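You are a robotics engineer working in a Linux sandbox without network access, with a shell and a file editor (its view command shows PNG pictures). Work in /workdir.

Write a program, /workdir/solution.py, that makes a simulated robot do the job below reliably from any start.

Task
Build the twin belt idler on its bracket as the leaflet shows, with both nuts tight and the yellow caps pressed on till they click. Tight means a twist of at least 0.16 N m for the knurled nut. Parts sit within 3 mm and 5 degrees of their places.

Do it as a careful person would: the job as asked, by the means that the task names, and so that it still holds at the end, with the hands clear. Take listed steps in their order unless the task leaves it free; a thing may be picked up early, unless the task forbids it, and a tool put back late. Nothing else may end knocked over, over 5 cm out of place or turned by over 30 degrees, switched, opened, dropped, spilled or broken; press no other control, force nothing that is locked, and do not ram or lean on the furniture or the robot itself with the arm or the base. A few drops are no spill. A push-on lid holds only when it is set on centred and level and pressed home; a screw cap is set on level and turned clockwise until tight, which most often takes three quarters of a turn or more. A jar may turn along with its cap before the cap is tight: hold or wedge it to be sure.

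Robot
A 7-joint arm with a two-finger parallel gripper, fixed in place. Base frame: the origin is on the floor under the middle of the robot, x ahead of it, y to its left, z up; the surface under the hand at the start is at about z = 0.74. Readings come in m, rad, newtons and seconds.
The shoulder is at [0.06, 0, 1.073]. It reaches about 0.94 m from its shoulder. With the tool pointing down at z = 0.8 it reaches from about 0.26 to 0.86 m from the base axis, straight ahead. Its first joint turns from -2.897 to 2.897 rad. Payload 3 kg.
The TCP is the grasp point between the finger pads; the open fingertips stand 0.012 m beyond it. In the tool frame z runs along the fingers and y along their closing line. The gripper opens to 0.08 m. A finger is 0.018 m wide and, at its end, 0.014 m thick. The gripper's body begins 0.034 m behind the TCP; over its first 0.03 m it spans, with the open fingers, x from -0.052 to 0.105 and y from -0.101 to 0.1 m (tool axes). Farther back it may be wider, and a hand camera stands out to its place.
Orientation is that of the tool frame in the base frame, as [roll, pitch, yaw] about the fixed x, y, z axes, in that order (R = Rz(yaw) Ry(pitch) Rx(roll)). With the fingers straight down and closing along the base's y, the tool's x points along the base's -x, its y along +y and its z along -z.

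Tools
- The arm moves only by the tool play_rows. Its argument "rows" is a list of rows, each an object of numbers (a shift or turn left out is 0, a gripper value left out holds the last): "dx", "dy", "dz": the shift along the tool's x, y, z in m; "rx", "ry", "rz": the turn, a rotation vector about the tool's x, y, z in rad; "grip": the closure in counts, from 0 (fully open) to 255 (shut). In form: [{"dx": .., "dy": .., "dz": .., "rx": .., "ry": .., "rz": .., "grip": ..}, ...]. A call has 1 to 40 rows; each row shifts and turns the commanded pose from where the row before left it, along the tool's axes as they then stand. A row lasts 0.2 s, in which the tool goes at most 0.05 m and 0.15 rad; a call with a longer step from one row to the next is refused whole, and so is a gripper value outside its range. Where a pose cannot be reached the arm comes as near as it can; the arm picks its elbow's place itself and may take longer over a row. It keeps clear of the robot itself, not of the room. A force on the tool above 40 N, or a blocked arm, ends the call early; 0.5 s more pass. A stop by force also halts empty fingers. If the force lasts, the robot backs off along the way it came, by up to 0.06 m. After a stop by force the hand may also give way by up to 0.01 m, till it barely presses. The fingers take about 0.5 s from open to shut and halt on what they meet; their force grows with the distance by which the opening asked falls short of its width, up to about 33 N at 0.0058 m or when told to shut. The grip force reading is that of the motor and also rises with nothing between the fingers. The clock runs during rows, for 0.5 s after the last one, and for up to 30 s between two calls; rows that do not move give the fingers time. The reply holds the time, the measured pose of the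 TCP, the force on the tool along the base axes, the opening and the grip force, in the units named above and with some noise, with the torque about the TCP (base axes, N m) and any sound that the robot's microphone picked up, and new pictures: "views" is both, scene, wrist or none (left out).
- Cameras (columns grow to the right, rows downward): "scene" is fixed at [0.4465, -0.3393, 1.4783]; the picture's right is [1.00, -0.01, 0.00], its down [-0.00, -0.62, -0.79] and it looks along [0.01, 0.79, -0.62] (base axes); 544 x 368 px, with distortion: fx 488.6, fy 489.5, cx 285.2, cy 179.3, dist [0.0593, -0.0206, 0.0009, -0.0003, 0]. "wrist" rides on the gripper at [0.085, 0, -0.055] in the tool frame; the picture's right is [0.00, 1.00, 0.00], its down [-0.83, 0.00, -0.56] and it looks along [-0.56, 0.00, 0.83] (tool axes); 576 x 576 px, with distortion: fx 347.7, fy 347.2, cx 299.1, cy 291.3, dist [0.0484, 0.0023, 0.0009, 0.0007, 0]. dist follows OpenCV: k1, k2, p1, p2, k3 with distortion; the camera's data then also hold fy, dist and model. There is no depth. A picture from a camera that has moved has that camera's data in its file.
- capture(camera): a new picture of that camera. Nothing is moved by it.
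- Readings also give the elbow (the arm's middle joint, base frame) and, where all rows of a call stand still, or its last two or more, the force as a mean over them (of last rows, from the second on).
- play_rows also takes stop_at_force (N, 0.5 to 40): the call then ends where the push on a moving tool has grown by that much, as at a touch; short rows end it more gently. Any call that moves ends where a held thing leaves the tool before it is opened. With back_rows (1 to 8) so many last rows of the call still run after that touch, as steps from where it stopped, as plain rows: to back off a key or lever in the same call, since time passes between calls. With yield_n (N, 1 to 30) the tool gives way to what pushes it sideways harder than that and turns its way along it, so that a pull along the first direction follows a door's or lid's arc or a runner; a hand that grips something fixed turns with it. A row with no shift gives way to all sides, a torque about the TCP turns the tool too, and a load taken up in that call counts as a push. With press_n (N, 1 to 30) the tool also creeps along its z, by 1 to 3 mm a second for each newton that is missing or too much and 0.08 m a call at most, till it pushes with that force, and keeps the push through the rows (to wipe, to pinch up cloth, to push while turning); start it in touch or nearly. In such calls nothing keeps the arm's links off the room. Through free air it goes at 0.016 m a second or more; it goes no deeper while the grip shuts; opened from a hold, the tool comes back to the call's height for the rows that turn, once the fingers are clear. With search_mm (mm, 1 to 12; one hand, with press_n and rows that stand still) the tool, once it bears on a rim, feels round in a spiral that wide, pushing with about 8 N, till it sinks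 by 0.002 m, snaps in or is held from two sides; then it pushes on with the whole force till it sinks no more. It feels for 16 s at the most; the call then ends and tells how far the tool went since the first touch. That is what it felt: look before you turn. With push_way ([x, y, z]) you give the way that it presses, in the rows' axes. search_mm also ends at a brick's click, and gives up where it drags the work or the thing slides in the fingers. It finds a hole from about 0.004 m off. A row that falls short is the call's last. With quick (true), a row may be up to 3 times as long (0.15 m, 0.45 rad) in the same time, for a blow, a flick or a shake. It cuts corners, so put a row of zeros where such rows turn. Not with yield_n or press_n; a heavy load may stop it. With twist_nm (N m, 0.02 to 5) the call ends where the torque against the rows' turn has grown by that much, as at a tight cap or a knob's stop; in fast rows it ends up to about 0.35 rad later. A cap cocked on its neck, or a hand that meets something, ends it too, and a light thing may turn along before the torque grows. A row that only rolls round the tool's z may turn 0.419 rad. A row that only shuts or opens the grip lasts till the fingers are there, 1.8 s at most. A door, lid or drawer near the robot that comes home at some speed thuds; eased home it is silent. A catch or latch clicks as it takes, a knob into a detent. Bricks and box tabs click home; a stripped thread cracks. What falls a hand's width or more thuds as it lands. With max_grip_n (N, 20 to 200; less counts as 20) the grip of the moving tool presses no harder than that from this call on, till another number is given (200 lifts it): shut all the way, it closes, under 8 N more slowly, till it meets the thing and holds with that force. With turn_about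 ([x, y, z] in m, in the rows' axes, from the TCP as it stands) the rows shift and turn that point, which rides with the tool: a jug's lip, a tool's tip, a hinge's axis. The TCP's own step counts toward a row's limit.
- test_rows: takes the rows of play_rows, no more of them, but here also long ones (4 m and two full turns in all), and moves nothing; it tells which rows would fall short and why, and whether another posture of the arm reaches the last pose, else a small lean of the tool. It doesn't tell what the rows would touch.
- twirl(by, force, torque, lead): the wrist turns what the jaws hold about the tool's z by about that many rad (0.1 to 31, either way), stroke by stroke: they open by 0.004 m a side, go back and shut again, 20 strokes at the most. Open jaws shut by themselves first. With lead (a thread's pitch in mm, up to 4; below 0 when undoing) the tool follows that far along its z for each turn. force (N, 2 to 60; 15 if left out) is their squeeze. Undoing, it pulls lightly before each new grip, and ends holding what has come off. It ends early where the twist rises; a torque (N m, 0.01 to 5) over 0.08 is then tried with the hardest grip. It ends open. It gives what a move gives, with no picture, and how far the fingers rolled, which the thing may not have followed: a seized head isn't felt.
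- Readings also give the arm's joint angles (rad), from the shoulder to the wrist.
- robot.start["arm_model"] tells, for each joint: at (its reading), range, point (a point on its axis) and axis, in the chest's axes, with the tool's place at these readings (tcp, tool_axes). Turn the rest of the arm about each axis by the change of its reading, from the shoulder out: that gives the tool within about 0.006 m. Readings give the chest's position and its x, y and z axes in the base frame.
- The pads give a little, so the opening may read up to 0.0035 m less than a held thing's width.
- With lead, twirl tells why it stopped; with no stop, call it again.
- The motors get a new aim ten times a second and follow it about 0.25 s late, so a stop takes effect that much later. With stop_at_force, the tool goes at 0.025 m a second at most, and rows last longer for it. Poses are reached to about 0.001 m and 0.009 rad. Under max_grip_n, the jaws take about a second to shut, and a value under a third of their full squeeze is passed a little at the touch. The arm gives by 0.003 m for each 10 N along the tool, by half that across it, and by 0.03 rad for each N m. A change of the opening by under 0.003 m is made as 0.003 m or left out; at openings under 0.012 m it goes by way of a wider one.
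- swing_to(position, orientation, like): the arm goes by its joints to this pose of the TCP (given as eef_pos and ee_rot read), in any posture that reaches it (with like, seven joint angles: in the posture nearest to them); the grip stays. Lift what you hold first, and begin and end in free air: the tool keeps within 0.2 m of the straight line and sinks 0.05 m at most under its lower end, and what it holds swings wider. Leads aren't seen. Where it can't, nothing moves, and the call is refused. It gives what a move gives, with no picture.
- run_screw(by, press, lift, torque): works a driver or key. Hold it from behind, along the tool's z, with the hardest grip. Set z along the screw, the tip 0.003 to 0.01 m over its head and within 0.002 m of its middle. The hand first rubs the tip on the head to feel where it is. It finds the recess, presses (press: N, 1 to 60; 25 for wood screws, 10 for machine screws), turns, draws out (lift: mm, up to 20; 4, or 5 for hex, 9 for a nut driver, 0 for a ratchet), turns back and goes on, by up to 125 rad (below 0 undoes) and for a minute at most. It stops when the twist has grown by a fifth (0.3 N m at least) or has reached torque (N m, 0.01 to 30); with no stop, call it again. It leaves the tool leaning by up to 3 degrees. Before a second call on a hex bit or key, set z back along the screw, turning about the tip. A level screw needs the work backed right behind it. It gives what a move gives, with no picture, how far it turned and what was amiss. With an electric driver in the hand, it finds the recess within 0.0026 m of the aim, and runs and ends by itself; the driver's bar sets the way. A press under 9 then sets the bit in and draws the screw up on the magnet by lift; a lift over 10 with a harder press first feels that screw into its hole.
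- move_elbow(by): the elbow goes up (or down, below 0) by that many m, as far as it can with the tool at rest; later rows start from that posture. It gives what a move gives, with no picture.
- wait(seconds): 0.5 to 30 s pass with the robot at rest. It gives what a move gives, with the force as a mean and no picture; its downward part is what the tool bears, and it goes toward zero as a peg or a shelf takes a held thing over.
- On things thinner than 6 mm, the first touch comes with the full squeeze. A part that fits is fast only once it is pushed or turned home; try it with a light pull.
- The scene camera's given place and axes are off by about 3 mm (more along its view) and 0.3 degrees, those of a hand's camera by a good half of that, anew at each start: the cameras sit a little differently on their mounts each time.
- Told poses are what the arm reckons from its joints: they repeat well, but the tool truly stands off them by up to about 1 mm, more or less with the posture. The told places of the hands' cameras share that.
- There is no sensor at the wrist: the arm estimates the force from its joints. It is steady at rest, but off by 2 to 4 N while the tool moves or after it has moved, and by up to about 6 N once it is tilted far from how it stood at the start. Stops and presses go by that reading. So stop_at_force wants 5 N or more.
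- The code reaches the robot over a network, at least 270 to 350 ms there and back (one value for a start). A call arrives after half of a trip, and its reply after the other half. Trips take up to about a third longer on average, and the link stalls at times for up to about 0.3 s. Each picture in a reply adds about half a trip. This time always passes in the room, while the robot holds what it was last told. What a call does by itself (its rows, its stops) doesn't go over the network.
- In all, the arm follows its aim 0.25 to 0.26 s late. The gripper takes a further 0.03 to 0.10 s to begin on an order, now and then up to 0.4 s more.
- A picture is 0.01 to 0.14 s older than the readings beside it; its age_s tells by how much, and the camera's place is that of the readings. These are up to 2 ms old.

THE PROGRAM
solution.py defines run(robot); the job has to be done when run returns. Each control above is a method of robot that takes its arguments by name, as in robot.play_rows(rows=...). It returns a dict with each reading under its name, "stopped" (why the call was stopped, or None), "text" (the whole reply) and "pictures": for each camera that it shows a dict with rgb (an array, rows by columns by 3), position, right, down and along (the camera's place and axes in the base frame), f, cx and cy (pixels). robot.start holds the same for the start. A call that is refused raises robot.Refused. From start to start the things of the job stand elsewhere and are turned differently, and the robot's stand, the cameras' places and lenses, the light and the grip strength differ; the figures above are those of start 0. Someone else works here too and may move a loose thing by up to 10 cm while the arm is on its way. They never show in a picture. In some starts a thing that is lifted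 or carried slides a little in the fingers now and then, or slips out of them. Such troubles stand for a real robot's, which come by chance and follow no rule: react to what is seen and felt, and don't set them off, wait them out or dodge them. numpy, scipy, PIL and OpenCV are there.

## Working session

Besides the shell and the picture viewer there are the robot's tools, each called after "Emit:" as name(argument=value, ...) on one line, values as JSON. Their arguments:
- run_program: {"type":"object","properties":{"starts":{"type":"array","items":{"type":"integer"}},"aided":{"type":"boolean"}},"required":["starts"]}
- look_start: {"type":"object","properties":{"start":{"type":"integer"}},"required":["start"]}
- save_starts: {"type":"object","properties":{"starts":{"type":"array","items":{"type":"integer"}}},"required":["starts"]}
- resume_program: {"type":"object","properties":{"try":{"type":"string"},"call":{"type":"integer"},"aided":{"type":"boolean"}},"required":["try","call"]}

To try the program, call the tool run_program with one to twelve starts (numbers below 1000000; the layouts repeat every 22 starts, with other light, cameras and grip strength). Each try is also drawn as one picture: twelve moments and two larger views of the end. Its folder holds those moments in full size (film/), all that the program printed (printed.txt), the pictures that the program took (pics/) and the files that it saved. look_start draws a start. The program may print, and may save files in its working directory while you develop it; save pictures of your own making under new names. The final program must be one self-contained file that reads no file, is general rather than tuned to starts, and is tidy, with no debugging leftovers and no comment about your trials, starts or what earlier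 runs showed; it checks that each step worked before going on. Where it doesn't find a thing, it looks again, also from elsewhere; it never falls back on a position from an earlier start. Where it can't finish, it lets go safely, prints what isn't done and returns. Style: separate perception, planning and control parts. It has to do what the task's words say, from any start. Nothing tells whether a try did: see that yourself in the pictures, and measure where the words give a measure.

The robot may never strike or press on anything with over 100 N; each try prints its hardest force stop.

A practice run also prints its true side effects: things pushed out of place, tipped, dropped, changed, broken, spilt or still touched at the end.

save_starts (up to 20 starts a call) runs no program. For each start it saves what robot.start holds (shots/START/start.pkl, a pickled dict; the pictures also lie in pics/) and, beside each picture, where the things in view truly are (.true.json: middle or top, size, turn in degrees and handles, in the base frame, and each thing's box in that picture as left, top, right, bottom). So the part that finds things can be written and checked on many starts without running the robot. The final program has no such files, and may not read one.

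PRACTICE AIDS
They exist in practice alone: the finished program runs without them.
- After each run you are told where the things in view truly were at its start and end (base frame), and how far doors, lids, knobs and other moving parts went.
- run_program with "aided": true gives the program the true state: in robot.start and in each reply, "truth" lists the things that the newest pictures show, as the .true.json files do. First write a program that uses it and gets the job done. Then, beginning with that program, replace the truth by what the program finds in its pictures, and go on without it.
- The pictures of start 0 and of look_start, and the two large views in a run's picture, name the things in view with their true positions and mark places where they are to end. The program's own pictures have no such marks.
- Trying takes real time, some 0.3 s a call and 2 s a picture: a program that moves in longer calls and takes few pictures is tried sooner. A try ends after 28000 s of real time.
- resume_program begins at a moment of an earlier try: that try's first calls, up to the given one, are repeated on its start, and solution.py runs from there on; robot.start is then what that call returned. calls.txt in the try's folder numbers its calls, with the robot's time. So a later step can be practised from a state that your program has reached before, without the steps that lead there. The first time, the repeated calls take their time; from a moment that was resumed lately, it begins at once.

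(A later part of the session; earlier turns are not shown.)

```bash
cd /workdir && cat src/10_view.py
```

```text
# =============================================================================
# Perception
# =============================================================================

WHITE = 200.0


class View:
    """A picture and its camera. mount corrects the camera's told place and axes."""

    def __init__(self, picture, mount=np.zeros(6)):
        self.rgb = picture["rgb"].astype(np.float32)
        self.rgb *= WHITE / max(np.percentile(self.rgb.mean(2), 97), 60.0)
        self.matrix = np.array([[picture["f"], 0, picture["cx"]],
                                [0, picture.get("fy", picture["f"]), picture["cy"]], [0, 0, 1.0]])
        self.distortion = np.array(picture.get("dist", np.zeros(5)), float)
        left, _, right = np.linalg.svd(np.column_stack([picture[k] for k in ("right", "down", "along")]))
        self.told_eye, self.told_axes = np.array(picture["position"], float), left @ right
        self.hidden = np.zeros(self.rgb.shape[:2], np.uint8)
        self.remount(mount)

    @cached_property
    def grain(self):
        return edge_grain(self.rgb)

    def remount(self, mount):
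        self.eye = self.told_eye + self.told_axes @ mount[:3]
        self.axes = self.told_axes @ turn(mount[3:])
        return self

    def project(self, points):
        local = (points - self.eye) @ self.axes
        depth = np.maximum(local[..., 2], 0.01)
        x, y = local[..., 0] / depth, local[..., 1] / depth
        k1, k2, p1, p2, k3 = self.distortion
        r2 = np.minimum(x * x + y * y, 2.0)
        gain = 1 + r2 * (k1 + r2 * (k2 + r2 * k3))
        bent = np.stack([x * gain + 2 * p1 * x * y + p2 * (r2 + 2 * x * x),
                         y * gain + 2 * p2 * x * y + p1 * (r2 + 2 * y * y)], -1)
        return bent * self.matrix.diagonal()[:2] + self.matrix[:2, 2]

    def on_plane(self, pixels, z):
        """Where the rays of these pixels meet the level plane at height z."""
        flat = cv2.undistortPoints(np.array(pixels, float).reshape(-1, 1, 2), self.matrix, self.distortion)
        rays = np.c_[flat[:, 0], np.ones(len(flat))] @ self.axes.T
        return self.eye + rays * ((z - self.eye[2]) / np.minimum(rays[:, 2], -0.05))[:, None]

    def contains(self, pixels, margin=3):
        size = np.array(self.rgb.shape[1::-1])
        return ((pixels > margin) & (pixels < size - 1 - margin)).all(-1)

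    def hide(self, corners):
        """Mark what a convex body with these corners covers."""
        hull = cv2.convexHull(self.project(corners).round().astype(np.int32))
        cv2.fillConvexPoly(self.hidden, hull, 1)
        cv2.polylines(self.hidden, [hull], True, 1, 5)

    def hide_fingers(self, tcp, axes, opening):
        for box in finger_boxes(opening):
            self.hide(tcp + np.array(list(product(*box.T))) @ axes.T)

    def sees(self, points):
        pixels = self.project(points)
        return self.contains(pixels) & (sample(self.hidden, pixels, cv2.INTER_NEAREST) == 0)

    def trace(self, points, tangents):
        """The pixels of points on curves, and the curves' unit normals in the picture."""
        pixels = self.project(points)
        along = unit(self.project(points + 0.1 * MM * tangents) - pixels + 1e-9)
        return pixels, along[..., ::-1] * [1, -1]

    def nearest_edges(self, points, tangents, reach):
        """Search across the curves for edges: their pixels, their normals, and which were found."""
        pixels, normals = self.trace(points, tangents)
        offsets = np.arange(-reach - 1, reach + 1.01, 0.25)
        across = pixels[:, None] + offsets[:, None] * normals[:, None]
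        along = (normals[:, ::-1] * [1, -1])[:, None]
        profile = np.mean([sample(self.rgb, across + s * along, cv2.INTER_CUBIC) for s in (-1.5, -0.5, 0.5, 1.5)], 0)
        slope = np.linalg.norm(profile[:, 8:] - profile[:, :-8], axis=2)
        before, here, after, offsets = slope[:, :-2], slope[:, 1:-1], slope[:, 2:], offsets[5:-5]
        merit = ((here >= before) & (here >= after) & (here > 8)) * np.sqrt(here) * np.exp(-(offsets / reach) ** 2)
        best = np.arange(len(pixels)), merit.argmax(1)
        bend = before[best] - 2 * here[best] + after[best] - 1e-6
        shift = offsets[best[1]] + 0.125 * np.clip((before[best] - after[best]) / bend, -1, 1)
        return pixels + shift[:, None] * normals, normals, (merit[best] > 0) & self.contains(pixels, reach + 2)

    def misfit(self, points, edges):
        """How many pixels these points lie off the edges that were found for them."""
        pixels, normals, found = edges
        return ((self.project(points) - pixels) * normals).sum(1)[found]


def sample(image, pixels, interpolation=cv2.INTER_LINEAR):
    """The picture's values at an array of pixels of any shape."""
    flat = pixels.reshape(-1, 2).astype(np.float32)
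    grid = np.resize(flat, (len(flat) // 1024 + 1, 1024, 2))
    values = cv2.remap(image, grid, None, interpolation).reshape(grid.size // 2, -1)
    return values[:len(flat)].reshape(pixels.shape[:-1] + image.shape[2:])


def is_red(rgb):
    red, green, blue = np.moveaxis(rgb, -1, 0)
    return (red > 1.35 * green + 6) & (red > 1.25 * blue + 6) & (green - blue < 0.4 * (red - blue))


def is_yellow(rgb):
    red, green, blue = np.moveaxis(rgb, -1, 0)
    return (green > 1.25 * blue + 8) & (red > 0.9 * green) & (green - blue > 0.45 * (red - blue))


def is_black(rgb):
    return rgb.max(-1) < 0.42 * WHITE


def is_steel(rgb):
    return (rgb.min(-1) > 0.3 * WHITE) & (rgb.max(-1) < 1.35 * rgb.min(-1))


COLOURS = {"red": is_red, "yellow": is_yellow, "black": is_black, "steel": is_steel}


def circle(radius, z, count, centre=(0.0, 0.0)):
    """Points and tangents of a level circle."""
    angle = (np.arange(count) + 0.5) * 2 * np.pi / count
    cos, sin = np.cos(angle), np.sin(angle)
    return np.c_[centre[0] + radius * cos, centre[1] + radius * sin, np.full(count, z)], np.c_[-sin, cos, 0 * cos]


def line(start, end, count):
    """Points and tangents of a straight line."""
    start, end = np.array(start, float), np.array(end, float)
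    return start + np.outer((np.arange(count) + 0.5) / count, end - start), np.tile(unit(end - start), (count, 1))


def joined(curves):
    return tuple(np.vstack(column) for column in zip(*curves))


# ----- the bracket -----------------------------------------------------------

def spot_brackets(view):
    """Red patches that may be the fixture, as (rough bracket, whether it is seen whole); likeliest first."""
    smooth = cv2.GaussianBlur(view.rgb, (0, 0), 0.8)
    red = is_red(smooth)
    count, labels = cv2.connectedComponents(cv2.dilate(red.astype(np.uint8), np.ones((5, 5))))
    yellow = np.argwhere(is_yellow(smooth))[:, ::-1]
    plate_z = ROUGH_TABLE_Z + PLATE_HEIGHT
    yellow = view.on_plane(yellow, plate_z) if len(yellow) else np.zeros((0, 3))
    spots = []
    for label in range(1, count):
        pixels = np.argwhere(red & (labels == label))[:, ::-1]
        if len(pixels) < 60:
            continue
        centre, size, angle = cv2.minAreaRect(view.on_plane(pixels, ROUGH_TABLE_Z + 6 * MM)[:, :2].astype(np.float32))
        origin, yaw = np.r_[centre, plate_z], np.radians(angle) + (np.pi / 2 if size[0] > size[1] else 0)
        local = (yellow - origin) @ turn(yaw * UP)
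        tag = local[(abs(local[:, 0]) < 45 * MM) & (abs(local[:, 1]) < 35 * MM), 0]
        if len(tag) > 8 and np.median(tag) > 0:
            yaw += np.pi
        error = abs(np.sort(size) - 2 * FIXTURE_HALF).max() + (0.05 if len(tag) <= 8 else 0)
        if 0.08 < max(size) < 0.4 and 0.3 < np.linalg.norm(centre) < 1.0:
            spots.append((error, Bracket(origin, yaw)))
    return [(bracket, error < 20 * MM) for error, bracket in sorted(spots, key=lambda spot: spot[0])]


def _plate_curves():
    x, y = PLATE_HALF
    return joined([line([x, -y, 0], [x, y, 0], 40), line([-x, -y, 0], [-x, y, 0], 40),
                   line([-x, y, 0], [x, y, 0], 20), line([-x, -y, 0], [x, -y, 0], 20),
                   line([-17.8 * MM, -29 * MM, 0], [-17.8 * MM, 29 * MM, 0], 12),
                   line([-31 * MM, 30.1 * MM, 0], [-19 * MM, 30.1 * MM, 0], 5),
                   line([-31 * MM, -30.1 * MM, 0], [-19 * MM, -30.1 * MM, 0], 5),
                   circle(HOLE_RADIUS, 0, 24, (0, HOLE_Y)), circle(HOLE_RADIUS, 0, 24, (0, -HOLE_Y))])


PLATE_CURVES = _plate_curves()


def plate_outline(bracket):
    """The edges of the plate's top, its label and its holes."""
    axes = turn(bracket.yaw * UP)
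    return bracket.origin + PLATE_CURVES[0] @ axes.T, PLATE_CURVES[1] @ axes.T


def softened(misfit, scale):
    """Residuals whose squares add up to a Cauchy loss, so that stray edges count little."""
    return np.sign(misfit) * scale * np.sqrt(np.log1p((misfit / scale) ** 2))


def fit_bracket(view, guess, spread, reaches):
    """Fit the plate to one picture. Gives the bracket and the share of its visible edges that match."""
    spread = np.array([spread, spread, spread, 8 * spread])
    step, bracket = np.zeros(4), guess

    def moved(step):
        return Bracket(guess.origin + step[:3] * spread[:3], guess.yaw + step[3] * spread[3])

    for reach in reaches:
        points, tangents = plate_outline(bracket)
        seen = view.sees(points)
        if seen.sum() < 20:
            return guess, 0.0
        edges = view.nearest_edges(points[seen], tangents[seen], reach)
        step = least_squares(lambda s: np.r_[softened(view.misfit(plate_outline(moved(s))[0][seen], edges),
                                                      reach / 5), 0.7 * s], step).x
        bracket = moved(step)
    return bracket, (abs(view.misfit(plate_outline(bracket)[0][seen], edges)) < 0.7).sum() / seen.sum()


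def calibrate(sightings):
    """The hand camera's mount that makes all (view, bracket) sightings agree, and that bracket."""
    measured = []
    for view, bracket in sightings:
        points, tangents = plate_outline(bracket)
        seen = view.sees(points)
        measured.append((view, seen, view.nearest_edges(points[seen], tangents[seen], 2.5)))

    def residuals(x, scale):
        points = plate_outline(Bracket(x[6:9], x[9]))[0]
        misfits = [view.remount(x[:6]).misfit(points[seen], edges) for view, seen, edges in measured]
        return np.r_[softened(np.concatenate(misfits), scale), x[:3] / MM, x[3:6] / 0.002]

    x = np.r_[np.zeros(6), sightings[0][1].origin, sightings[0][1].yaw]
    for scale in (5.0, 0.5):
        x = least_squares(residuals, x, x_scale=MM, args=(scale,)).x
    return x[:6], Bracket(x[6:9], x[9]), np.median(abs(residuals(x, 5.0)))
```

```bash
cd /workdir && cat src/20_parts.py
```

```text
# ----- the leaflet -----------------------------------------------------------

def find_leaflet(views, bracket):
    """The leaflet's foot is the line behind the bracket along which the table gives way to white paper."""
    cell, reach = 4 * MM, 0.45
    along, behind = np.arange(-reach, reach, cell), np.arange(0.04, 0.3, cell)
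    span, best = round(LEAFLET_WIDTH / cell), (0.0, None)
    for yaw in bracket.yaw + np.radians(np.arange(-30, 31)):
        grid = (bracket.point(0, 0, -PLATE_HEIGHT) + behind[:, None, None] * level(yaw)
                + along[:, None] * level(yaw + np.pi / 2))
        votes, looks = 0.0, 1e-6
        for view in views:
            paper, seen = sample(view.rgb, view.project(grid))[..., 0] > 0.58 * WHITE, view.sees(grid)
            seen = seen[2:] & seen[:-2]
            votes, looks = votes + (seen & paper[2:] & ~paper[:-2]), looks + seen
        share = cv2.blur(votes / looks, (span, 1), borderType=cv2.BORDER_CONSTANT)
        i, j = np.unravel_index(share.argmax(), share.shape)
        if share[i, j] > best[0]:
            best = share[i, j], Leaflet(grid[i + 1, j], yaw)
    return best[1] if best[0] > 0.35 else None


# ----- the loose parts -------------------------------------------------------

CHAMFER, CAP_SOCKET = 0.5 * MM, 5.3 * MM


def part_outline(part, eye):
    """Points and tangents of the edges that an eye sees of a part, in the part's own frame."""
    kind, eye = part.kind, (eye - part.foot) @ part.axes
    brim = kind.rims[:, 1].min()
    if kind in REVERSIBLE and eye[2] < 0:
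        points, tangents = part_outline(Part(kind, np.zeros(3)), kind.height * UP - eye)
        return kind.height * UP - points, tangents
    curves = [circle(radius, z, 40) for radius, z in [*kind.rims, (kind.bore or CAP_SOCKET, CHAMFER)]]
    distance, towards = np.hypot(*eye[:2]), np.arctan2(eye[1], eye[0])
    for radius, bottom, top in kind.drums:
        if top - bottom > 2.5 * MM:
            curves.append(circle(radius, bottom + CHAMFER, 40))
        if top < kind.height:
            curves.append(circle(radius, top, 40))
        if distance > radius and top - bottom > 5 * MM:
            for side in (LEFT, RIGHT):
                flank = radius * level(towards + side * np.arccos(radius / distance))
                curves.append(line(flank + bottom * UP, flank + min(top, brim) * UP, 5))
    points, tangents = joined(curves)
    x, y, z = (points + np.arange(1, 60, 1.5)[:, None, None] * MM * unit(eye - points)).T
    off_axis = np.hypot(x, y)
    walls = [(kind.bore + 0.1 * MM, radius, bottom, min(top, brim)) for radius, bottom, top in kind.drums]
    covered = np.any([(off_axis >= inner) & (off_axis < outer - 0.2 * MM) & (z > bottom) & (z < top)
                      for inner, outer, bottom, top in walls + [(0.0, *drum) for drum in part.among]], (0, 2))
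    return points[~covered] * [1 + 0.6 * part.squash, 1 - part.squash, 1], tangents[~covered]


def leeway(shifts, tilts=(0.0, 0.0), axes=np.eye(3)):
    """How far a part may be off, as rows of (shift, turn): in mm along the axes, and about the first two."""
    return np.block([[(axes * shifts * MM).T, np.zeros((3, 3))], [np.zeros((2, 3)), (axes[:, :2] * tilts).T]])


ON_ITS_FLOOR, ANYHOW = leeway((3, 3, 0.3)), leeway((3, 3, 3), (0.2, 0.2))


def shifts_along(ways, reach, pitch=0.3 * MM):
    """A grid of shifts along one or two ways."""
    return np.array(list(product(np.arange(-reach, reach, pitch), repeat=len(ways)))) @ ways


def agreement(view, part, shifts):
    """For each shift of the part, how well the picture's edges agree with its outline, from -1 to 1."""
    points, tangents = part_outline(part, view.eye)
    seen = view.sees(part.placed(points))
    if seen.mean() < 0.5:
        return np.zeros(len(shifts))
    points, tangents = part.placed(points[seen]), tangents[seen] @ part.axes.T
    expected = doubled(*view.trace(points, tangents)[1].T)
    return (sample(view.grain, view.project(points + shifts[:, None])) * expected).sum(2).mean(1)


def best_shifted(views, part, shifts):
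    """The part at the shift that agrees best with the pictures; small shifts are preferred."""
    scores, lengths = np.mean([agreement(view, part, shifts) for view in views], 0), np.linalg.norm(shifts, axis=1)
    best = np.argmax(scores - 0.1 * lengths / lengths.max())
    return replace(part, foot=part.foot + shifts[best], score=scores[best])


def fit_part(views, guess, freedoms, reaches):
    """Fit a part to pictures, searching ever more narrowly for its edges."""
    outlines = [part_outline(guess, view.eye) for view in views]
    middle = guess.kind.height / 2 * UP

    def moved(step):
        change = step @ freedoms
        axes = turn(change[3:]) @ guess.axes
        return replace(guess, foot=guess.placed(middle) + change[:3] - axes @ middle, axes=axes)

    def residuals(step, measured, scale):
        part = moved(step)
        misfits = [view.misfit(part.placed(points), edges) for view, points, edges in measured]
        return np.r_[softened(np.concatenate(misfits), scale), step]

    step, part = np.zeros(len(freedoms)), guess
    for reach in reaches:
        measured = []
        for view, (points, tangents) in zip(views, outlines):
            seen = view.sees(part.placed(points))
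            if seen.mean() > 0.5:
                edges = view.nearest_edges(part.placed(points[seen]), tangents[seen] @ part.axes.T, reach)
                measured.append((view, points[seen], edges))
        if not measured:
            return replace(guess, score=0.0, looks=0)
        step = least_squares(residuals, step, args=(measured, reach / 4), ftol=1e-3).x
        part = moved(step)
    return replace(part, score=np.mean([likeness(view, part) for view, _, _ in measured]), looks=len(measured))


def pixels_apart(view, part, other):
    """How far the outlines of two fits of one part lie apart in the picture."""
    points = part_outline(part, view.eye)[0]
    return np.linalg.norm(view.project(part.placed(points)) - view.project(other.placed(points)), axis=1).mean()


def likeness(view, part):
    """How well the picture's edges and colour bear out the part, from 0 to 1."""
    kind, from_above = part.kind, (view.eye - part.foot) @ part.axis > 0
    radii = [(kind.width / 2 + kind.bore) / 2] if kind.bore else np.array([1, 3, 5]) * MM
    height = kind.height if from_above or kind not in REVERSIBLE else 0
    face = part.placed(joined(circle(radius, height, 24) for radius in radii)[0])
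    if view.sees(face).sum() < 6:
        return 0.0
    colours = sample(view.rgb, view.project(face[view.sees(face)]))
    if from_above and not kind.bore and np.percentile(colours[:, 0], 10) < 0.7 * np.median(colours[:, 0]):
        return 0.0
    return max(agreement(view, part, np.zeros((1, 3)))[0], 0.0) * min(1.0, 2 * COLOURS[kind.colour](colours).mean())


def doubled(x, y):
    """Vectors with twice the angle, so that an edge counts the same whichever side is the darker."""
    return np.stack([x * x - y * y, 2 * x * y], -1)


def edge_grain(rgb):
    """The doubled direction of the edge at each pixel; its length goes from 0 to 1 with the edge's contrast."""
    tone = cv2.GaussianBlur(np.sqrt(rgb), (0, 0), 0.8)
    dx, dy = (cv2.Scharr(tone, cv2.CV_32F, *order) / 32 for order in ((1, 0), (0, 1)))
    return doubled(dx, dy).sum(2) / ((dx * dx + dy * dy).sum(2) + 0.03)[..., None]


def spot_tops(view, floor):
    """(kind, pixel) for each place where the picture shows the rings and the colour of that kind's top."""
    cell = (view.eye[2] - floor) / 280
    ticks = np.arange(-320, 320) * cell
    grid = view.on_plane([view.matrix[:2, 2]], floor) + np.dstack([*np.meshgrid(ticks, ticks), 0 * np.outer(ticks, ticks)])
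    pixels = view.project(grid)
    plan = sample(view.rgb, pixels)
    grain = edge_grain(plan) * view.sees(grid)[..., None]

    def along_ring(image, radius, weight=lambda x, y: 1.0):
        x, y = np.meshgrid(*[np.arange(-round(radius) - 2, round(radius) + 3.0)] * 2)
        ring = np.maximum(0, 1 - abs(np.hypot(x, y) - radius))
        return cv2.filter2D(image.astype(np.float32), -1, ring * weight(x / radius, y / radius) / ring.sum())

    def roundness(radius):
        return sum(along_ring(grain[..., i], radius, lambda x, y: doubled(x, y)[..., i]) for i in (0, 1))

    spots = []
    for kind in KINDS:
        scale = (view.eye[2] - floor) / (view.eye[2] - floor - kind.height) / cell
        radii = [kind.radius - CHAMFER] if kind is CAP else kind.rims[:, 0]
        colour = along_ring(COLOURS[kind.colour](plan), scale * (kind.width / 2 + kind.bore) / 2)
        score = np.mean([roundness(scale * radius) for radius in radii], 0) * np.minimum(1, 2 * colour)
        peaks = (score == cv2.dilate(score, np.ones((15, 15)))) & (score > 0.3)
        spots += [(kind, pixel) for pixel in pixels[peaks][np.argsort(-score[peaks])[:10]]]
    return spots


def card_round(view, point, radius):
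    """Whether a kit's white card, rather than the table, shows on a circle round the point."""
    ring = circle(radius, point[2], 24, point)[0]
    colours = sample(view.rgb, view.project(ring[view.sees(ring)]))
    return is_steel(colours).sum() >= (colours[:, 2] > 1.3 * colours[:, 0]).sum()


def find_parts(views, floors, may_stand):
    """The upright parts in these pictures. Where two claim the same pixels, the better match has them."""
    claims = []
    for view in views:
        for kind, pixel in spot_tops(view, floors[0]):
            on_card, on_table = (view.on_plane([pixel], floor + kind.height)[0] - kind.height * UP for floor in floors)
            guess = Part(kind, on_card if card_round(view, on_card, kind.radius + 6 * MM) else on_table)
            known = any(claim.kind is kind and np.linalg.norm(claim.foot - guess.foot) < 2 * MM for claim in claims)
            if not known and may_stand(guess.foot) and likeness(view, guess) > 0.3:
                claims.append(fit_part(views, guess, ON_ITS_FLOOR, (3, 2)))
    parts = []
    for claim in sorted(claims, key=lambda part: -part.score):
        if claim.score > 0.45 and not any(overlap(views, claim, part) for part in parts):
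            parts.append(claim)
    return parts


def overlap(views, claim, part):
    """Whether two parts would stand in each other, or a view shows the claim's top within the part."""
    top = claim.placed(claim.kind.height * UP)
    for view in views:
        hull = cv2.convexHull(view.project(part.surface).astype(np.float32))
        if view.sees(top[None])[0] and cv2.pointPolygonTest(hull, tuple(map(float, view.project(top))), False) > 0:
            return True
    return np.linalg.norm((claim.foot - part.foot)[:2]) < 0.8 * (claim.kind.radius + part.kind.radius)


# ----- parts that have strayed -----------------------------------------------

def directions(count):
    """Unit vectors spread evenly over the sphere, from straight up to straight down."""
    return [np.sqrt(1 - z * z) * level(2.39996 * i) + z * UP for i, z in enumerate(np.linspace(1, -1, count))]


def explain(view, parts):
    """Take the edges of known parts out of what the picture offers for matching."""
    known = np.zeros_like(view.hidden)
    for part in parts:
        points, tangents = part_outline(part, view.eye)
        dashes = [view.project(part.placed(points + end * part.kind.radius * tangents)) for end in (-0.08, 0.08)]
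        cv2.polylines(known, np.stack(dashes, 1).round().astype(np.int32), False, 1, 3)
    view.grain[known > 0] = 0


def spot_strays(view, kind, z):
    """Ways for the part to lie with its middle at height z, matched tile by tile against the picture; best first."""
    tile, guesses = 96, []
    grain, colour = cv2.GaussianBlur(view.grain, (0, 0), 1.0), COLOURS[kind.colour](view.rgb).astype(np.float32)
    for centre in product(*(range(tile // 2, size, tile) for size in view.rgb.shape[1::-1])):
        middle = view.on_plane([centre], z)[0]
        if np.linalg.norm(middle - view.eye) > 0.5:
            continue
        half = int(abs(view.project(middle + kind.radius * np.array(directions(20))) - centre).max() * 1.6) + 2
        window = np.dstack(np.meshgrid(*[np.arange(tile + 2 * half) - tile // 2 - half] * 2)) + centre
        patch = sample(grain, window) * (sample(view.hidden, window) == 0)[..., None]
        coloured = np.minimum(1, 8 * cv2.blur(sample(colour, window), (half, half))[half:-half, half:-half])
        for axis in directions(140)[:76 if kind in REVERSIBLE else None] if coloured.max() > 0.5 else ():
            part = Part.around(kind, middle, axis)
            points, tangents = part_outline(part, view.eye)
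            pixels, normals = view.trace(part.placed(points), tangents @ part.axes.T)
            stencil = np.zeros((2 * half + 1, 2 * half + 1, 2), np.float32)
            cells = np.clip((pixels - centre).round().astype(int) + half, 0, 2 * half)
            np.add.at(stencil, tuple(cells.T[::-1]), doubled(*normals.T) / len(points))
            _, score, _, peak = cv2.minMaxLoc(cv2.matchTemplate(patch, stencil, cv2.TM_CCORR) * coloured)
            guesses.append((score, window[peak[1] + half, peak[0] + half], axis))
    guesses.sort(key=lambda guess: -guess[0])
    return [Part.around(kind, view.on_plane([pixel], z)[0], axis) for _, pixel, axis in guesses[:40]]


def find_stray(views, kind, table_z, may_lie):
    """The best match in the pictures for a part that may lie in any way and at any height."""
    guesses = []
    for view in views:
        for guess in spot_strays(view, kind, table_z + 20 * MM):
            ray = view.eye - guess.middle
            guesses.append(best_shifted(views, guess, np.outer(np.arange(-17, 65, 1.5) * MM, ray / ray[2])))
    guesses = sorted((guess for guess in guesses if may_lie(guess.middle)), key=lambda guess: -guess.score)
    fits = [fit_part(views, fit_part(views, guess, ANYHOW, (3,)), ANYHOW, (2, 2)) for guess in guesses[:12]]
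    fits = [part for part in fits if part.looks > 1 and part.surface[:, 2].min() > table_z - 3 * MM]
    return max(fits, key=lambda part: part.score, default=None)
```

```bash
cd /workdir && cat src/30_plan.py src/40_arm.py
```

```text
# =============================================================================
# Planning
# =============================================================================

class Trouble(Exception):
    """A step did not work out."""


JAW_ROOM = 12 * MM                      # how much wider than a part the fingers open
HOVER = 50 * MM                         # how far above a grasp the hand stops to look
TRAVEL_HEIGHT = STUD_TOP + 16 * MM      # of the lowest point of hand and load, above the plate
WIND_LEAST, WIND_MOST = 1.3, 6.8        # the range of the heading, counted from the arm's bearing
ARM_LENGTH, WRIST_OFFSET, WRIST_TO_TCP = 0.7194, 0.088, 0.207


@dataclass(frozen=True)
class Hold:
    """How a part sits in the hand: its foot in the tool's frame, and the lean that has it upright."""
    kind: Kind
    foot: np.ndarray
    lean: float

    @classmethod
    def planned(cls, kind, lean):
        axes = Pose(np.zeros(3), 0.0, lean).axes
        pinch = axes @ np.array([-5 * lean, 0, 8]) * MM
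        lowest_edge = -FINGER_HALF_WIDTH * abs(np.sin(lean)) - FINGER_TIP * np.cos(lean)
        return cls(kind, np.r_[pinch[:2], lowest_edge - kind.hold] @ axes, lean)

    @classmethod
    def measured(cls, part, tcp, axes):
        up = part.axes[:, 2] @ axes
        return cls(part.kind, (part.foot - tcp) @ axes, np.arctan2(up[0], -up[2]))

    def pose(self, foot, heading):
        """The pose that has the part upright with its foot at this point."""
        pose = Pose(foot, heading, self.lean)
        return pose.shifted(-pose.axes @ self.foot)

    def part(self, tcp, axes):
        return Part(self.kind, tcp + axes @ self.foot, axes=axes @ Pose(tcp, 0.0, self.lean).axes.T)


def steps_through(poses, most_shift, most_turn):
    """Evenly spaced poses that lead from the first pose through the others."""
    steps = []
    for a, b in zip(poses, poses[1:]):
        shift, swing, tip = b.tcp - a.tcp, b.heading - a.heading, b.lean - a.lean
        count = int(np.ceil(max(np.linalg.norm(shift) / most_shift, np.hypot(swing, tip) / most_turn)))
        steps += [Pose(a.tcp + t * shift, a.heading + t * swing, a.lean + t * tip)
                  for t in np.arange(1, count + 1) / max(count, 1)]
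    return steps or [poses[-1]]


def spare_reach(pose):
    """How far the arm is from being stretched out."""
    along, flange = pose.axes[:, 2], pose.tcp - WRIST_TO_TCP * pose.axes[:, 2] - SHOULDER
    return ARM_LENGTH - np.hypot(flange @ along, np.linalg.norm(np.cross(flange, along)) - WRIST_OFFSET)


def lookout(point, height, aside=0.0):
    """An upright pose at that height above a point, from which the hand's camera shows it."""
    towards = bearing(point)
    return Pose(point + height * UP - 0.45 * height * level(towards) + aside * level(towards + np.pi / 2), towards + np.pi)


class Bench:
    """What stands where, and the poses and ways that keep the hand clear of it."""

    def __init__(self, bracket, leaflet):
        self.bracket, self.leaflet = bracket, leaflet
        self.loose, self.done = [], []

    @property
    def floors(self):
        return self.bracket.table_z + CARD_HEIGHT, self.bracket.table_z

    def may_stand(self, point):
        """Whether a loose part can stand there: off the fixture and not behind the leaflet."""
        if self.leaflet:
            behind, aside, _ = (point - self.leaflet.foot) @ turn(self.leaflet.yaw * UP)
            if behind > 0 and abs(aside) < LEAFLET_WIDTH / 2 + 0.3 * behind:
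                return False
        return (abs((point - self.bracket.origin) @ turn(self.bracket.yaw * UP))[:2] > FIXTURE_HALF).any()

    def seated(self, step, bracket=None):
        """A step's part on its seat."""
        among = [drum + np.array([0, 1, 1]) * (other.seat - step.seat)
                 for other in self.done if other.y == step.y and other != step for drum in other.kind.drums]
        if abs(step.y) == STUD_Y:
            among.append((STUD_RADIUS, -step.seat, STUD_TOP - step.seat))
        return Part(step.kind, (bracket or self.bracket).point(0, step.y, step.seat), among=tuple(among))

    def built(self):
        """The surfaces of the studs and of the parts fitted so far."""
        studs = [self.bracket.point(0, side * STUD_Y) + drum_surface(STUD_RADIUS, 0, STUD_TOP) for side in (LEFT, RIGHT)]
        return studs + [self.seated(step).surface for step in self.done]

    def obstacles(self, but=None):
        """Points all over everything that the hand could meet."""
        def sheet(xs, ys, zs):
            return np.array(list(product(xs, ys, zs)))

        plate = sheet(*(np.linspace(-half, half, round(half / (3 * MM))) for half in PLATE_HALF), [0])
        surfaces = [self.bracket.origin + plate @ turn(self.bracket.yaw * UP).T, *self.built()]
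        surfaces += [part.surface for part in self.loose if part is not but]
        if self.leaflet:
            half = LEAFLET_WIDTH / 2 + 10 * MM
            paper = sheet([-8 * MM], np.arange(-half, half, 8 * MM), np.arange(0, LEAFLET_HEIGHT, 8 * MM))
            paper[:, 0] += LEAFLET_SLOPE * paper[:, 2]
            surfaces.append(self.leaflet.foot + paper @ turn(self.leaflet.yaw * UP).T)
        return np.vstack(surfaces).astype(np.float32)

    def best_heading(self, hold, feet, obstacles, near=None):
        """(cost, heading) of the best way to hold the part at all these places."""
        towards = bearing(feet[0])
        liked = towards + (2 * np.pi if hold.lean > 0.15 else np.pi) if near is None else near
        best = np.inf, liked
        for heading in sorted(liked + np.arange(-60, 61) * 0.1, key=lambda heading: abs(heading - liked)):
            cost = abs(heading - liked)
            if WIND_LEAST < heading - towards < WIND_MOST:
                for pose in (hold.pose(foot, heading) for foot in feet):
                    if cost < best[0]:
                        room = clearance(pose, hold.kind.width + JAW_ROOM, obstacles) if spare_reach(pose) > 12 * MM else 0
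                        cost += max(0.0, 2 - room / (4 * MM)) ** 2 if room > MM else np.inf
                best = min(best, (cost, heading))
        return best

    def release_height(self, step, hold, heading, obstacles):
        """How far down the part's foot can be taken before the hand would meet something."""
        for height in np.arange(step.entry, step.seat - MM / 2, -MM):
            pose = hold.pose(self.bracket.point(0, step.y, height - MM), heading)
            if min(clearance(pose, hold.kind.width + room, obstacles) for room in (0, JAW_ROOM)) < 1.5 * MM:
                return height
        return step.seat

    def place_heading(self, step, hold, near=None):
        """(cost, heading) for fitting the held part."""
        heights = step.entry + 15 * MM, (step.seat + 9 * MM if abs(step.y) == HOLE_Y else max(step.seat, 42 * MM) + 9 * MM)
        return self.best_heading(hold, [self.bracket.point(0, step.y, z) for z in heights[::-1]], self.obstacles(), near)

    def grasp(self, part, step):
        """The hold and the heading with which to take a part, so that it can also be fitted."""
        obstacles, options = self.obstacles(but=part), []
        for rank, lean in enumerate((0.6, 0.7, 0.45, 0.3, 0.0) if abs(step.y) == HOLE_Y else (0.0, 0.25, 0.4, 0.55, 0.7)):
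            if options and min(options)[0] < 2 * rank:
                break
            hold = Hold.planned(part.kind, lean)
            cost, heading = self.best_heading(hold, [part.foot, part.foot + HOVER * UP], obstacles)
            options.append((2 * rank + cost + (self.place_heading(step, hold)[0] if cost < np.inf else 0), lean, heading))
        cost, lean, heading = min(options)
        if cost == np.inf:
            raise Trouble(f"the hand cannot get at the {part.kind.name}")
        return Hold.planned(part.kind, lean), heading

    def stroke(self, tcp, opening):
        """The widest range of headings through which the upright hand can roll here."""
        obstacles, ends = self.obstacles(), []
        for way, limit in ((-1, WIND_LEAST + 0.1), (1, 2 * np.pi)):
            wind = np.pi
            while way * (limit - wind) > 0 and clearance(Pose(tcp, bearing(tcp) + wind + 0.1 * way), opening, obstacles) > 4 * MM:
                wind += 0.1 * way
            ends.append(bearing(tcp) + wind)
        return ends

    def route(self, start, goal, opening, hold=None):
        """Up, across and down; by way of the robot's side of the table where the straight way is not clear."""
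        hang = -(start.axes @ hold.foot)[2] if hold else FINGER_TIP + 3 * MM
        up, over = (pose.at_height(max(pose.tcp[2], self.bracket.origin[2] + TRAVEL_HEIGHT + hang)) for pose in (start, goal))
        obstacles = self.obstacles()

        def room(poses):
            return min(min(clearance(pose, opening, obstacles), spare_reach(pose)) for pose in poses)

        options, enough = [], min(12 * MM, room([up, over]) - MM)
        for back in (0.0, 0.05, 0.1, 0.15):
            way = [up, *(pose.shifted(-back * level(bearing(pose.tcp))) for pose in (up, over)), over]
            options.append((room(steps_through(way, 0.02, 0.12)), way))
            if options[-1][0] >= enough:
                break
        return max(options, key=lambda option: option[0])[1] + [goal]


def clearance(pose, opening, obstacles):
    """The distance from the hand to the nearest of these points, counted up to 2 cm."""
    local = (obstacles - pose.tcp) @ pose.axes
    local = local[(abs(local[:, 0] - 0.03) < 0.1) & (abs(local[:, 1]) < 0.125) & (local[:, 2] < 0.032)][:, None]
    low, high = np.vstack([BODY_BOXES, finger_boxes(opening)]).swapaxes(0, 1)
    return np.linalg.norm(local - np.clip(local, low, high), axis=2).min(initial=0.02)


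# =============================================================================
# Control
# =============================================================================

ROW_SECONDS, MOST_ROWS, ROW_TURN, ROW_ROLL = 0.2, 40, 0.14, 0.41
STILL = {"dx": 0.0}
YIELD = 0.3 * MM    # how far the arm gives for each newton along the fingers
GIVE = 0.5 * MM     # how far the hand lags its aim for each newton that it presses with


def row(shift, rotation=(0.0, 0.0, 0.0)):
    return dict(zip(("dx", "dy", "dz", "rx", "ry", "rz"), map(float, (*shift, *rotation))))


def grip_row(opening):
    return {"grip": int(np.clip(round(255 * (1 - opening / FULL_OPENING)), 0, 255))}


class Arm:
    """Moves the hand through poses. Rows count from the robot's last aim, so that aim is tracked here."""

    def __init__(self, robot):
        self.robot, self.reading = robot, robot.start
        self.aim_tcp, self.aim_axes = self.tcp, self.axes
        wound = bearing(self.tcp) + np.pi - self.reading["joint angles"][6]
        self.pose = Pose(self.tcp, wound + wrap(np.arctan2(self.axes[1, 0], self.axes[0, 0]) - wound))

    @property
    def tcp(self):
        return np.array(self.reading["eef_pos"], float)

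    @property
    def axes(self):
        return Rotation.from_euler("xyz", self.reading["ee_rot"]).as_matrix()

    @property
    def opening(self):
        return self.reading["gripper_width"]

    def play(self, rows, in_touch=False, **options):
        """Play rows and follow the aim along. Tells whether they ran to their end."""
        self.reading = self.robot.play_rows(rows=rows, **options)
        for step in rows:
            self.aim_tcp = self.aim_tcp + self.aim_axes @ [step.get(key, 0.0) for key in ("dx", "dy", "dz")]
            self.aim_axes = self.aim_axes @ turn([step.get(key, 0.0) for key in ("rx", "ry", "rz")])
        miss, twist = self.tcp - self.aim_tcp, Rotation.from_matrix(self.aim_axes.T @ self.axes).as_rotvec()
        arrived = not self.reading["stopped"] and np.linalg.norm(miss) < 6 * MM and np.linalg.norm(twist) < 0.05
        if arrived and in_touch:
            return True
        self.aim_tcp = self.aim_tcp + (0.5 if arrived else 1.0) * miss
        self.aim_axes = self.aim_axes @ turn((0.3 if np.linalg.norm(twist) < 0.03 else 1.0) * twist)
        if not arrived:
            side = self.axes[:, 0]
            heading = self.pose.heading + wrap(np.arctan2(side[1], side[0]) - self.pose.heading)
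            self.pose = Pose(self.tcp, heading, np.arcsin(side[2]))
        return arrived

    def move(self, *poses, speed=0.2, opening=None, **options):
        """Go through the poses in turn and come to rest. Tells whether the hand got there."""
        steps = steps_through([self.pose, *poses], speed * ROW_SECONDS, ROW_TURN - 0.02)
        while steps:
            batch, steps = steps[:MOST_ROWS - 2], steps[MOST_ROWS - 2:]
            rows, tcp, axes = [], self.aim_tcp, self.aim_axes
            for pose in batch:
                rows.append(row((pose.tcp - tcp) @ axes, Rotation.from_matrix(axes.T @ pose.axes).as_rotvec()))
                tcp, axes = pose.tcp, pose.axes
            if opening is not None:
                rows[0].update(grip_row(opening))
            self.pose = batch[-1]
            if not self.play(rows + [STILL] * 2, **(dict(options, views="none") if steps else options)):
                return False
        return True

    def grip(self, opening, **options):
        self.play([grip_row(opening), STILL], **options)

    def feel_round(self, radius, force=8.0):
        """Push down lightly while going round in a spiral, so that a part that has caught finds its way on."""
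        middle = self.pose.shifted(-force * YIELD * UP)
        count = 8 * round(1 + radius / (0.7 * MM))
        spiral = [middle.shifted(radius * (i + 1) / count * level(i * np.pi / 4)) for i in range(count)]
        self.move(middle, *spiral, middle, in_touch=True)
        self.pose = replace(self.pose, tcp=self.tcp)

    def lower(self, z):
        """Go straight down to this height, feeling round wherever the load catches. Tells whether it got there."""
        caught, radii = np.inf, []
        for _ in range(10):
            self.move(self.pose.at_height(z), speed=0.025, stop_at_force=8)
            dbg('lower', '%.1f' % ((self.tcp[2] - z) * 1e3), radii)
            if self.tcp[2] < z + 1.5 * MM:
                return True
            if self.tcp[2] < caught - 2 * MM:
                caught, radii = self.tcp[2], [1.2 * MM, 3 * MM]
            if not radii:
                break
            self.feel_round(radii.pop(0))
        return False

    def roll(self, angle, sink=0.0, step=ROW_ROLL):
        """Rows that roll the upright hand clockwise by this angle, as seen from above, while it sinks."""
        count = max(1, int(np.ceil(abs(angle) / step)))
        self.pose = Pose(self.pose.tcp - sink * UP, self.pose.heading - angle)
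        return [row((0, 0, sink / count), (0, 0, angle / count))] * count

    def press(self, force, rows=10, **options):
        """Press along the fingers, then take the push off again. Tells what was heard."""
        self.play([STILL] * rows, press_n=force, **options)
        self.pose = replace(self.pose, tcp=self.tcp)
        self.aim_tcp = self.tcp + GIVE * force * self.axes[:, 2]
        return str(self.reading.get("heard", ""))
```

```bash
cd /workdir && cat src/50_job.py; cat dev/proxy.py dev/build.sh dev/exp.sh
```

```text
# =============================================================================
# The job
# =============================================================================

# (x, y, z) in the bracket's frame, swing and lean of the poses that calibrate the hand's camera.
CALIBRATION_POSES = [((-0.08, 0, 0.19), 0, 0), ((-0.03, -0.02, 0.12), 0.8, 0), ((0, 0, 0.125), 0, 0.35),
                     ((-0.03, 0.02, 0.12), -0.8, 0), ((-0.09, 0, 0.11), 0, -0.25)]
# (distance from the shoulder, bearing from the bracket) of the places where parts are looked for, in turn.
SURVEY = [[(0.68, -0.32), (0.74, -0.55), (0.68, 0.32), (0.74, 0.55)], [(0.8, 0.4), (0.6, 0.45), (0.6, -0.45), (0.8, -0.4)],
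          [(0.72, -0.8), (0.55, -0.7), (0.52, -0.1), (0.52, 0.15), (0.55, 0.7), (0.72, 0.8)]]
SURVEY_HEIGHT = 0.25
SEEN = 0.35         # the likeness from which a part counts as being there


class Job:
    def __init__(self, robot):
        self.robot, self.arm = robot, Arm(robot)
        self.mount, self.bench, self.hold = np.zeros(6), None, None

    # ----- looking ---------------------------------------------------------

    def view(self):
        """The hand camera's picture from the last move."""
        view = View(self.arm.reading["pictures"]["wrist"], self.mount)
        view.hide_fingers(self.arm.tcp, self.arm.axes, self.arm.opening)
        return view

    def travel(self, goal, opening=None, **options):
        """Go to a pose over the top of everything. The fingers change their opening once they are up."""
        arm = self.arm
        way = self.bench.route(arm.pose, goal, opening or arm.opening, self.hold) if self.bench else [goal]
        if opening and self.bench and way[0].tcp[2] > arm.tcp[2] + 5 * MM:
            arm.move(way.pop(0))
        if not arm.move(*way, opening=opening, **options):
            raise Trouble(f"the arm did not get there ({arm.reading['stopped'] or 'out of reach'})")

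    def look_from(self, pose, opening=FULL_OPENING):
        self.travel(pose, opening, views="wrist")
        return self.view()

    def find_bracket(self):
        """Look where the fixed camera shows something red, then all along the table."""
        hints = [bracket.origin for bracket, _ in spot_brackets(View(self.robot.start["pictures"]["scene"]))[:3]]
        hints += [0.7 * level(angle) + ROUGH_TABLE_Z * UP for angle in np.arange(1.5, -1.6, -0.5)]
        for point in hints:
            for _ in range(2):
                view = self.look_from(lookout(point, 0.2))
                spots = spot_brackets(view)
                if not spots:
                    break
                bracket, match = fit_bracket(view, spots[0][0], 4 * MM, (12, 8, 4, 2.5))
                if spots[0][1] and match > 0.7:
                    return bracket, view
                point = spots[0][0].origin
        raise Trouble("the bracket is nowhere to be seen")

    def get_ready(self):
        """Find the bracket, calibrate the hand's camera on it, and find the leaflet and the parts."""
        bracket, first = self.find_bracket()
        facing = bearing(bracket.origin) + wrap(2 * (bracket.yaw - bearing(bracket.origin))) / 2
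        sightings = [(first, bracket)]
        for place, swing, lean in CALIBRATION_POSES[1:]:
            view = self.look_from(Pose(Bracket(bracket.origin, facing).point(*place), facing + np.pi + swing, lean))
            sightings.append((view, fit_bracket(view, bracket, 4 * MM, (12, 8, 4, 2.5))[0]))
        self.mount, bracket, misfit = calibrate(sightings)
        if misfit > 0.5:
            raise Trouble("the pictures of the bracket do not agree")
        self.bench = Bench(bracket, find_leaflet([view for view, _ in sightings], bracket))
        dbg('calib', self.mount * 1e3, bracket, misfit, self.bench.leaflet)
        self.survey([first])

    def survey(self, earlier=()):
        """Look over the table, ever more widely, until all the parts still needed have been seen twice."""
        bench, views = self.bench, []
        for places in SURVEY:
            for distance, angle in places:
                point = np.r_[SHOULDER[:2], bench.floors[0]] + distance * level(bearing(bench.bracket.origin) + angle)
                views.append(self.look_from(lookout(point, SURVEY_HEIGHT)))
            bench.leaflet = find_leaflet([*earlier, *views[:4]], bench.bracket) or bench.leaflet
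            bench.loose = [part for part in find_parts(views, bench.floors, bench.may_stand) if part.looks > 1]
            dbg('survey', bench.leaflet, [(p.kind.name, p.foot.round(3).tolist(), round(float(p.score), 2)) for p in bench.loose])
            if not any(self.missing(kind) for kind in KINDS):
                return

    def missing(self, kind):
        needed = sum(step.kind is kind for step in STEPS if step not in self.bench.done)
        return sum(part.kind is kind for part in self.bench.loose) < needed

    def search(self, kind, point):
        """Find a part again that is no longer where it was."""
        bench = self.bench
        views = [self.look_from(lookout(np.r_[point[:2], bench.floors[0]], 0.2, aside)) for aside in (-0.05, 0.05)]
        found = [part for part in find_parts(views, bench.floors, bench.may_stand) if part.looks > 1]
        bench.loose = found + [old for old in bench.loose if not any(overlap([], old, part) for part in found)]
        dbg('SEARCH', kind.name, [(p.kind.name, p.foot.round(3).tolist(), round(float(p.score), 2)) for p in found])
        if self.missing(kind):
            self.survey()

    def refit_bracket(self, view):
        """The bracket as the arm has it in this posture."""
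        held = [self.hold.part(self.arm.tcp, self.arm.axes).surface] if self.hold else []
        for surface in self.bench.built() + held:
            view.hide(surface)
        bracket, match = fit_bracket(view, self.bench.bracket, 0.5 * MM, (5, 3, 2))
        dbg('refit', (bracket.origin - self.bench.bracket.origin) * 1e3, '%.4f %.2f' % (bracket.yaw - self.bench.bracket.yaw, match))
        return bracket if match > 0.6 else self.bench.bracket

    # ----- taking ----------------------------------------------------------

    def see_hold(self, view, expected, ways, freedoms):
        """How the picture has the part in the fingers, and how many pixels that is from what was expected."""
        arm, kind = self.arm, expected.kind
        guess = expected.part(arm.tcp, arm.axes)
        if kind is MOUNT:
            guess = replace(guess, squash=0.7 * (1 - arm.opening / kind.width))
        part = fit_part([view], slide_to_match(view, guess, ways, 5 * MM), freedoms, (3, 2))
        hold = Hold.measured(part, arm.tcp, arm.axes)
        dbg('hold', kind.name, 'd', (hold.foot - expected.foot) * 1e3, 'tilt %.3f score %.2f px %.1f' % (hold.lean - expected.lean, part.score, pixels_apart(view, guess, part)))
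        tag(kind='hold', name=kind.name, foot=part.foot, axes=part.axes, squash=part.squash)
        if abs(arm.opening - kind.width + 2 * MM) > 3.5 * MM or part.score < 0.2:
            raise Trouble(f"the {kind.name} is not in the fingers as it should be")
        return hold, pixels_apart(view, guess, part)

    def check_hold(self, view):
        """Follow the part if it has slid in the fingers since the last look."""
        before, hold = self.last_seen, self.hold
        seen, apart = self.see_hold(view, before, self.arm.axes.T[::2], leeway(np.array([1, 0.3, 1]) * MM, self.arm.axes, 0.03))
        if apart > 2.5:
            self.hold = Hold(hold.kind, hold.foot + seen.foot - before.foot, hold.lean + seen.lean - before.lean)
            self.last_seen = seen
            dbg('SLID')

    def take(self, step):
        arm, bench, kind = self.arm, self.bench, step.kind
        if not any(part.kind is kind for part in bench.loose):
            self.survey()
        choice = [part for part in bench.loose if part.kind is kind]
        if not choice:
            raise Trouble(f"no {kind.name} is to be seen")
        part = max(choice, key=lambda part: np.linalg.norm(part.foot - SHOULDER))
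        hold, heading = bench.grasp(part, step)
        dbg('TAKE', step, part.foot, 'lean', hold.lean, 'wind %.2f' % (heading - bearing(part.foot)))
        view = self.look_from(hold.pose(part.foot + HOVER * UP, heading), kind.width + JAW_ROOM)
        bench.loose.remove(part)
        seen = fit_part([view], slide_to_match(view, part, LEVEL_WAYS, 4 * MM), ON_ITS_FLOOR, (2, 2))
        dbg('hover', (seen.foot - part.foot) * 1e3, '%.2f' % seen.score)
        tag(kind='hover', name=kind.name, foot=seen.foot, axes=seen.axes)
        if seen.score < SEEN:
            raise Trouble(f"the {kind.name} is no longer where it was")
        pose = hold.pose(seen.foot, heading)
        if not arm.move(pose.shifted(25 * MM * UP), pose, speed=0.025, stop_at_force=12):
            raise Trouble(f"the fingers met something on their way to the {kind.name}")
        self.hold = Hold.measured(seen, arm.tcp, arm.axes)
        self.hold = replace(self.hold, foot=self.hold.foot * [1, 0, 1])
        arm.grip(RUBBER_GRIP if kind is MOUNT else 0.0, views="wrist", **SQUEEZE.get(kind, {}))
        self.last_seen, apart = self.see_hold(self.view(), self.hold, LEVEL_WAYS, ON_ITS_FLOOR)
        if apart > 5:
            self.hold = self.last_seen

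    # ----- fitting ---------------------------------------------------------

    def set_on(self, step):
        """Take the held part onto its stud or into its hole, as far as the hand can go along."""
        arm, bench = self.arm, self.bench
        heading = bench.place_heading(step, self.hold)[1]
        self.travel(self.hold.pose(bench.bracket.point(0, step.y, step.entry + 12 * MM), heading), views="wrist")
        for attempt in range(2):
            view = self.view()
            self.check_hold(view)
            bracket, hold = self.refit_bracket(view), self.hold
            release = max(bench.release_height(step, hold, heading, bench.obstacles()), STOPS_AT.get(step.kind, -1.0))
            above, below = (hold.pose(bracket.point(0, step.y, z), heading) for z in (step.entry + 5 * MM, release))
            arm.move(above, speed=0.025)
            arrived = arm.lower(below.tcp[2])
            height = hold.part(arm.tcp, arm.axes).foot[2] - bracket.origin[2]
            dbg('INSERT', step, attempt, 'wind %.2f release %.1f reached %.1f' % (heading - bearing(below.tcp), release * 1e3, height * 1e3), (arm.tcp - below.tcp) * 1e3)
            if arrived:
                return bracket
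            arm.move(above.shifted(7 * MM * UP), speed=0.05, views="wrist")
        raise Trouble(f"the {step} does not go on")

    def let_go(self):
        self.arm.grip(self.hold.kind.width + JAW_ROOM)
        self.hold = None

    def tighten(self, step, bracket):
        """Turn the nut down stroke by stroke, until it has stood the twist twice running."""
        arm, hold, wide = self.arm, Hold.planned(NUT, 0.0), NUT.width + 10 * MM
        self.let_go()
        least, most = self.bench.stroke(hold.pose(bracket.point(0, step.y, step.seat + 4 * MM), 0.0).tcp, wide)

        def take_hold(left, angle):
            start = (least + most + angle) / 2
            arm.play(arm.roll(arm.pose.heading - start) + [STILL])
            arm.move(hold.pose(bracket.point(0, step.y, step.seat + left * THREAD_LEAD), start))

        strokes = int(np.ceil((THREAD_ANGLE + 1.5) / (most - least)))
        angle, stood = (THREAD_ANGLE + 1.5) / strokes, 0
        for left in np.arange(strokes, 0, -1) * angle:
            take_hold(left, angle)
            arm.play([grip_row(0.0), *arm.roll(angle, angle * THREAD_LEAD), STILL, STILL, grip_row(wide)])
        for _ in range(12):
            take_hold(0.0, 1.5)
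            arm.play([grip_row(0.0), STILL, STILL], in_touch=True)
            arm.play(arm.roll(1.2, step=0.06), in_touch=True, twist_nm=TIGHT + 0.03)
            stood = stood + 1 if "torque" in (arm.reading["stopped"] or "") else 0
            dbg('TWIST', stood)
            arm.play([*arm.roll(0.3), STILL, STILL, grip_row(wide)])
            if stood == 2:
                return
        raise Trouble(f"the {step} does not come tight")

    def press_cap(self, step):
        for force in (12, 16, 20):
            heard = self.arm.press(force)
            dbg('CAP', force, heard)
            if heard:
                break
        self.arm.move(self.arm.pose)
        self.let_go()

    def check_seat(self, step, bracket):
        arm = self.arm
        arm.move(arm.pose.at_height(max(arm.tcp[2] + 30 * MM, bracket.origin[2] + TRAVEL_HEIGHT + FINGER_TIP + 3 * MM)), speed=0.1, views="wrist")
        expected = self.bench.seated(step, bracket)
        part = fit_part([self.view()], expected, leeway(np.array([0.5, 0.5, 2]) * MM), (4, 2))
        dbg('SEAT', step, (part.foot - expected.foot) * 1e3, '%.2f' % part.score)
        tag(kind='seat', name=step.kind.name, foot=part.foot, axes=part.axes, among=part.among)

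    def fit(self, step):
        for attempt in range(3):
            try:
                self.take(step)
                break
            except Trouble as trouble:
                dbg('TROUBLE', trouble)
                if self.hold:
                    self.let_go()
                self.search(step.kind, self.arm.tcp)
        bracket = self.set_on(step)
        if step.kind is NUT:
            self.tighten(step, bracket)
        elif step.kind is CAP:
            self.press_cap(step)
        else:
            self.let_go()
        self.check_seat(step, bracket)
        self.bench.done.append(step)


RUBBER_GRIP = 26.5 * MM
STOPS_AT = {NUT: THREAD_START + 0.5 * MM, CAP: 70 * MM}
SQUEEZE = {NUT: {"max_grip_n": 33}, CAP: {"max_grip_n": 24}}
LEVEL_WAYS = np.eye(3)[:2]


def run(robot):
    job = Job(robot)
    job.get_ready()
    for step in STEPS:
        job.fit(step)


# ---- development wrapper ----
import pickle as _pickle, time as _time, builtins as _bi, traceback as _tb
_W = globals().get("_W", 110)
_logf = open('log.txt', 'w')
np.set_printoptions(precision=4, suppress=True, linewidth=220)
def dbg(*a):
    _logf.write(' '.join(map(str, a)) + '\n'); _logf.flush()
class _Proxy:
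    def __init__(s, r):
        s._r = r; s.start = r.start; s.Refused = r.Refused; s.log = [r.start]; s.t0 = _time.time()
    def __getattr__(s, name):
        f = getattr(s._r, name)
        def call(**kw):
            r = f(**kw); r['kw'] = {k: v for k, v in kw.items()}; s.log.append(r)
            std = ('clock', 'eef_pos', 'ee_rot', 'contact_force', 'mean force', 'torque', 'gripper_width', 'grip_force', 'joint angles', 'elbow', 'joints allow', 'chest', 'truth')
            ex = [l[:_W] for l in r['text'].split('\n') if not l.startswith(std)]
            if 'eef_pos' in r:
                dbg('  #%d' % (len(s.log) - 1), 't%.0f/%.0f' % (r['clock'], _time.time() - s.t0), len(kw.get('rows', ())), {k: v for k, v in kw.items() if k != 'rows'} or '', r['eef_pos'], 'F', r['contact_force'], 'T', r['torque'][2], 'q7', r['joint angles'][6], 'w', r['gripper_width'], r['grip_force'], ex or '')
            else:
                dbg('  #%d' % (len(s.log) - 1), name, kw)
            return r
        return call
_run = run
def run(robot):
    global _P
    _P = _Proxy(robot)
    try:
        _run(_P)
    except Exception:
        dbg(_tb.format_exc()); _bi.print(_tb.format_exc()[-150:])
    finally:
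        _pickle.dump(_P.log, open('log.pkl', 'wb'))
def tag(**kw):
    _P.log[-1].setdefault('tags', {}).update(kw)
#!/bin/bash
cd /workdir && cat src/*.py dev/proxy.py > solution.py && python3 -c "import ast;ast.parse(open('solution.py').read())"
#!/bin/bash
# exp.sh FILE : src + experiment (defines run) + proxy
cd /workdir && cat src/*.py $1 dev/proxy.py > solution.py && python3 -c "import ast;ast.parse(open('solution.py').read())"
```

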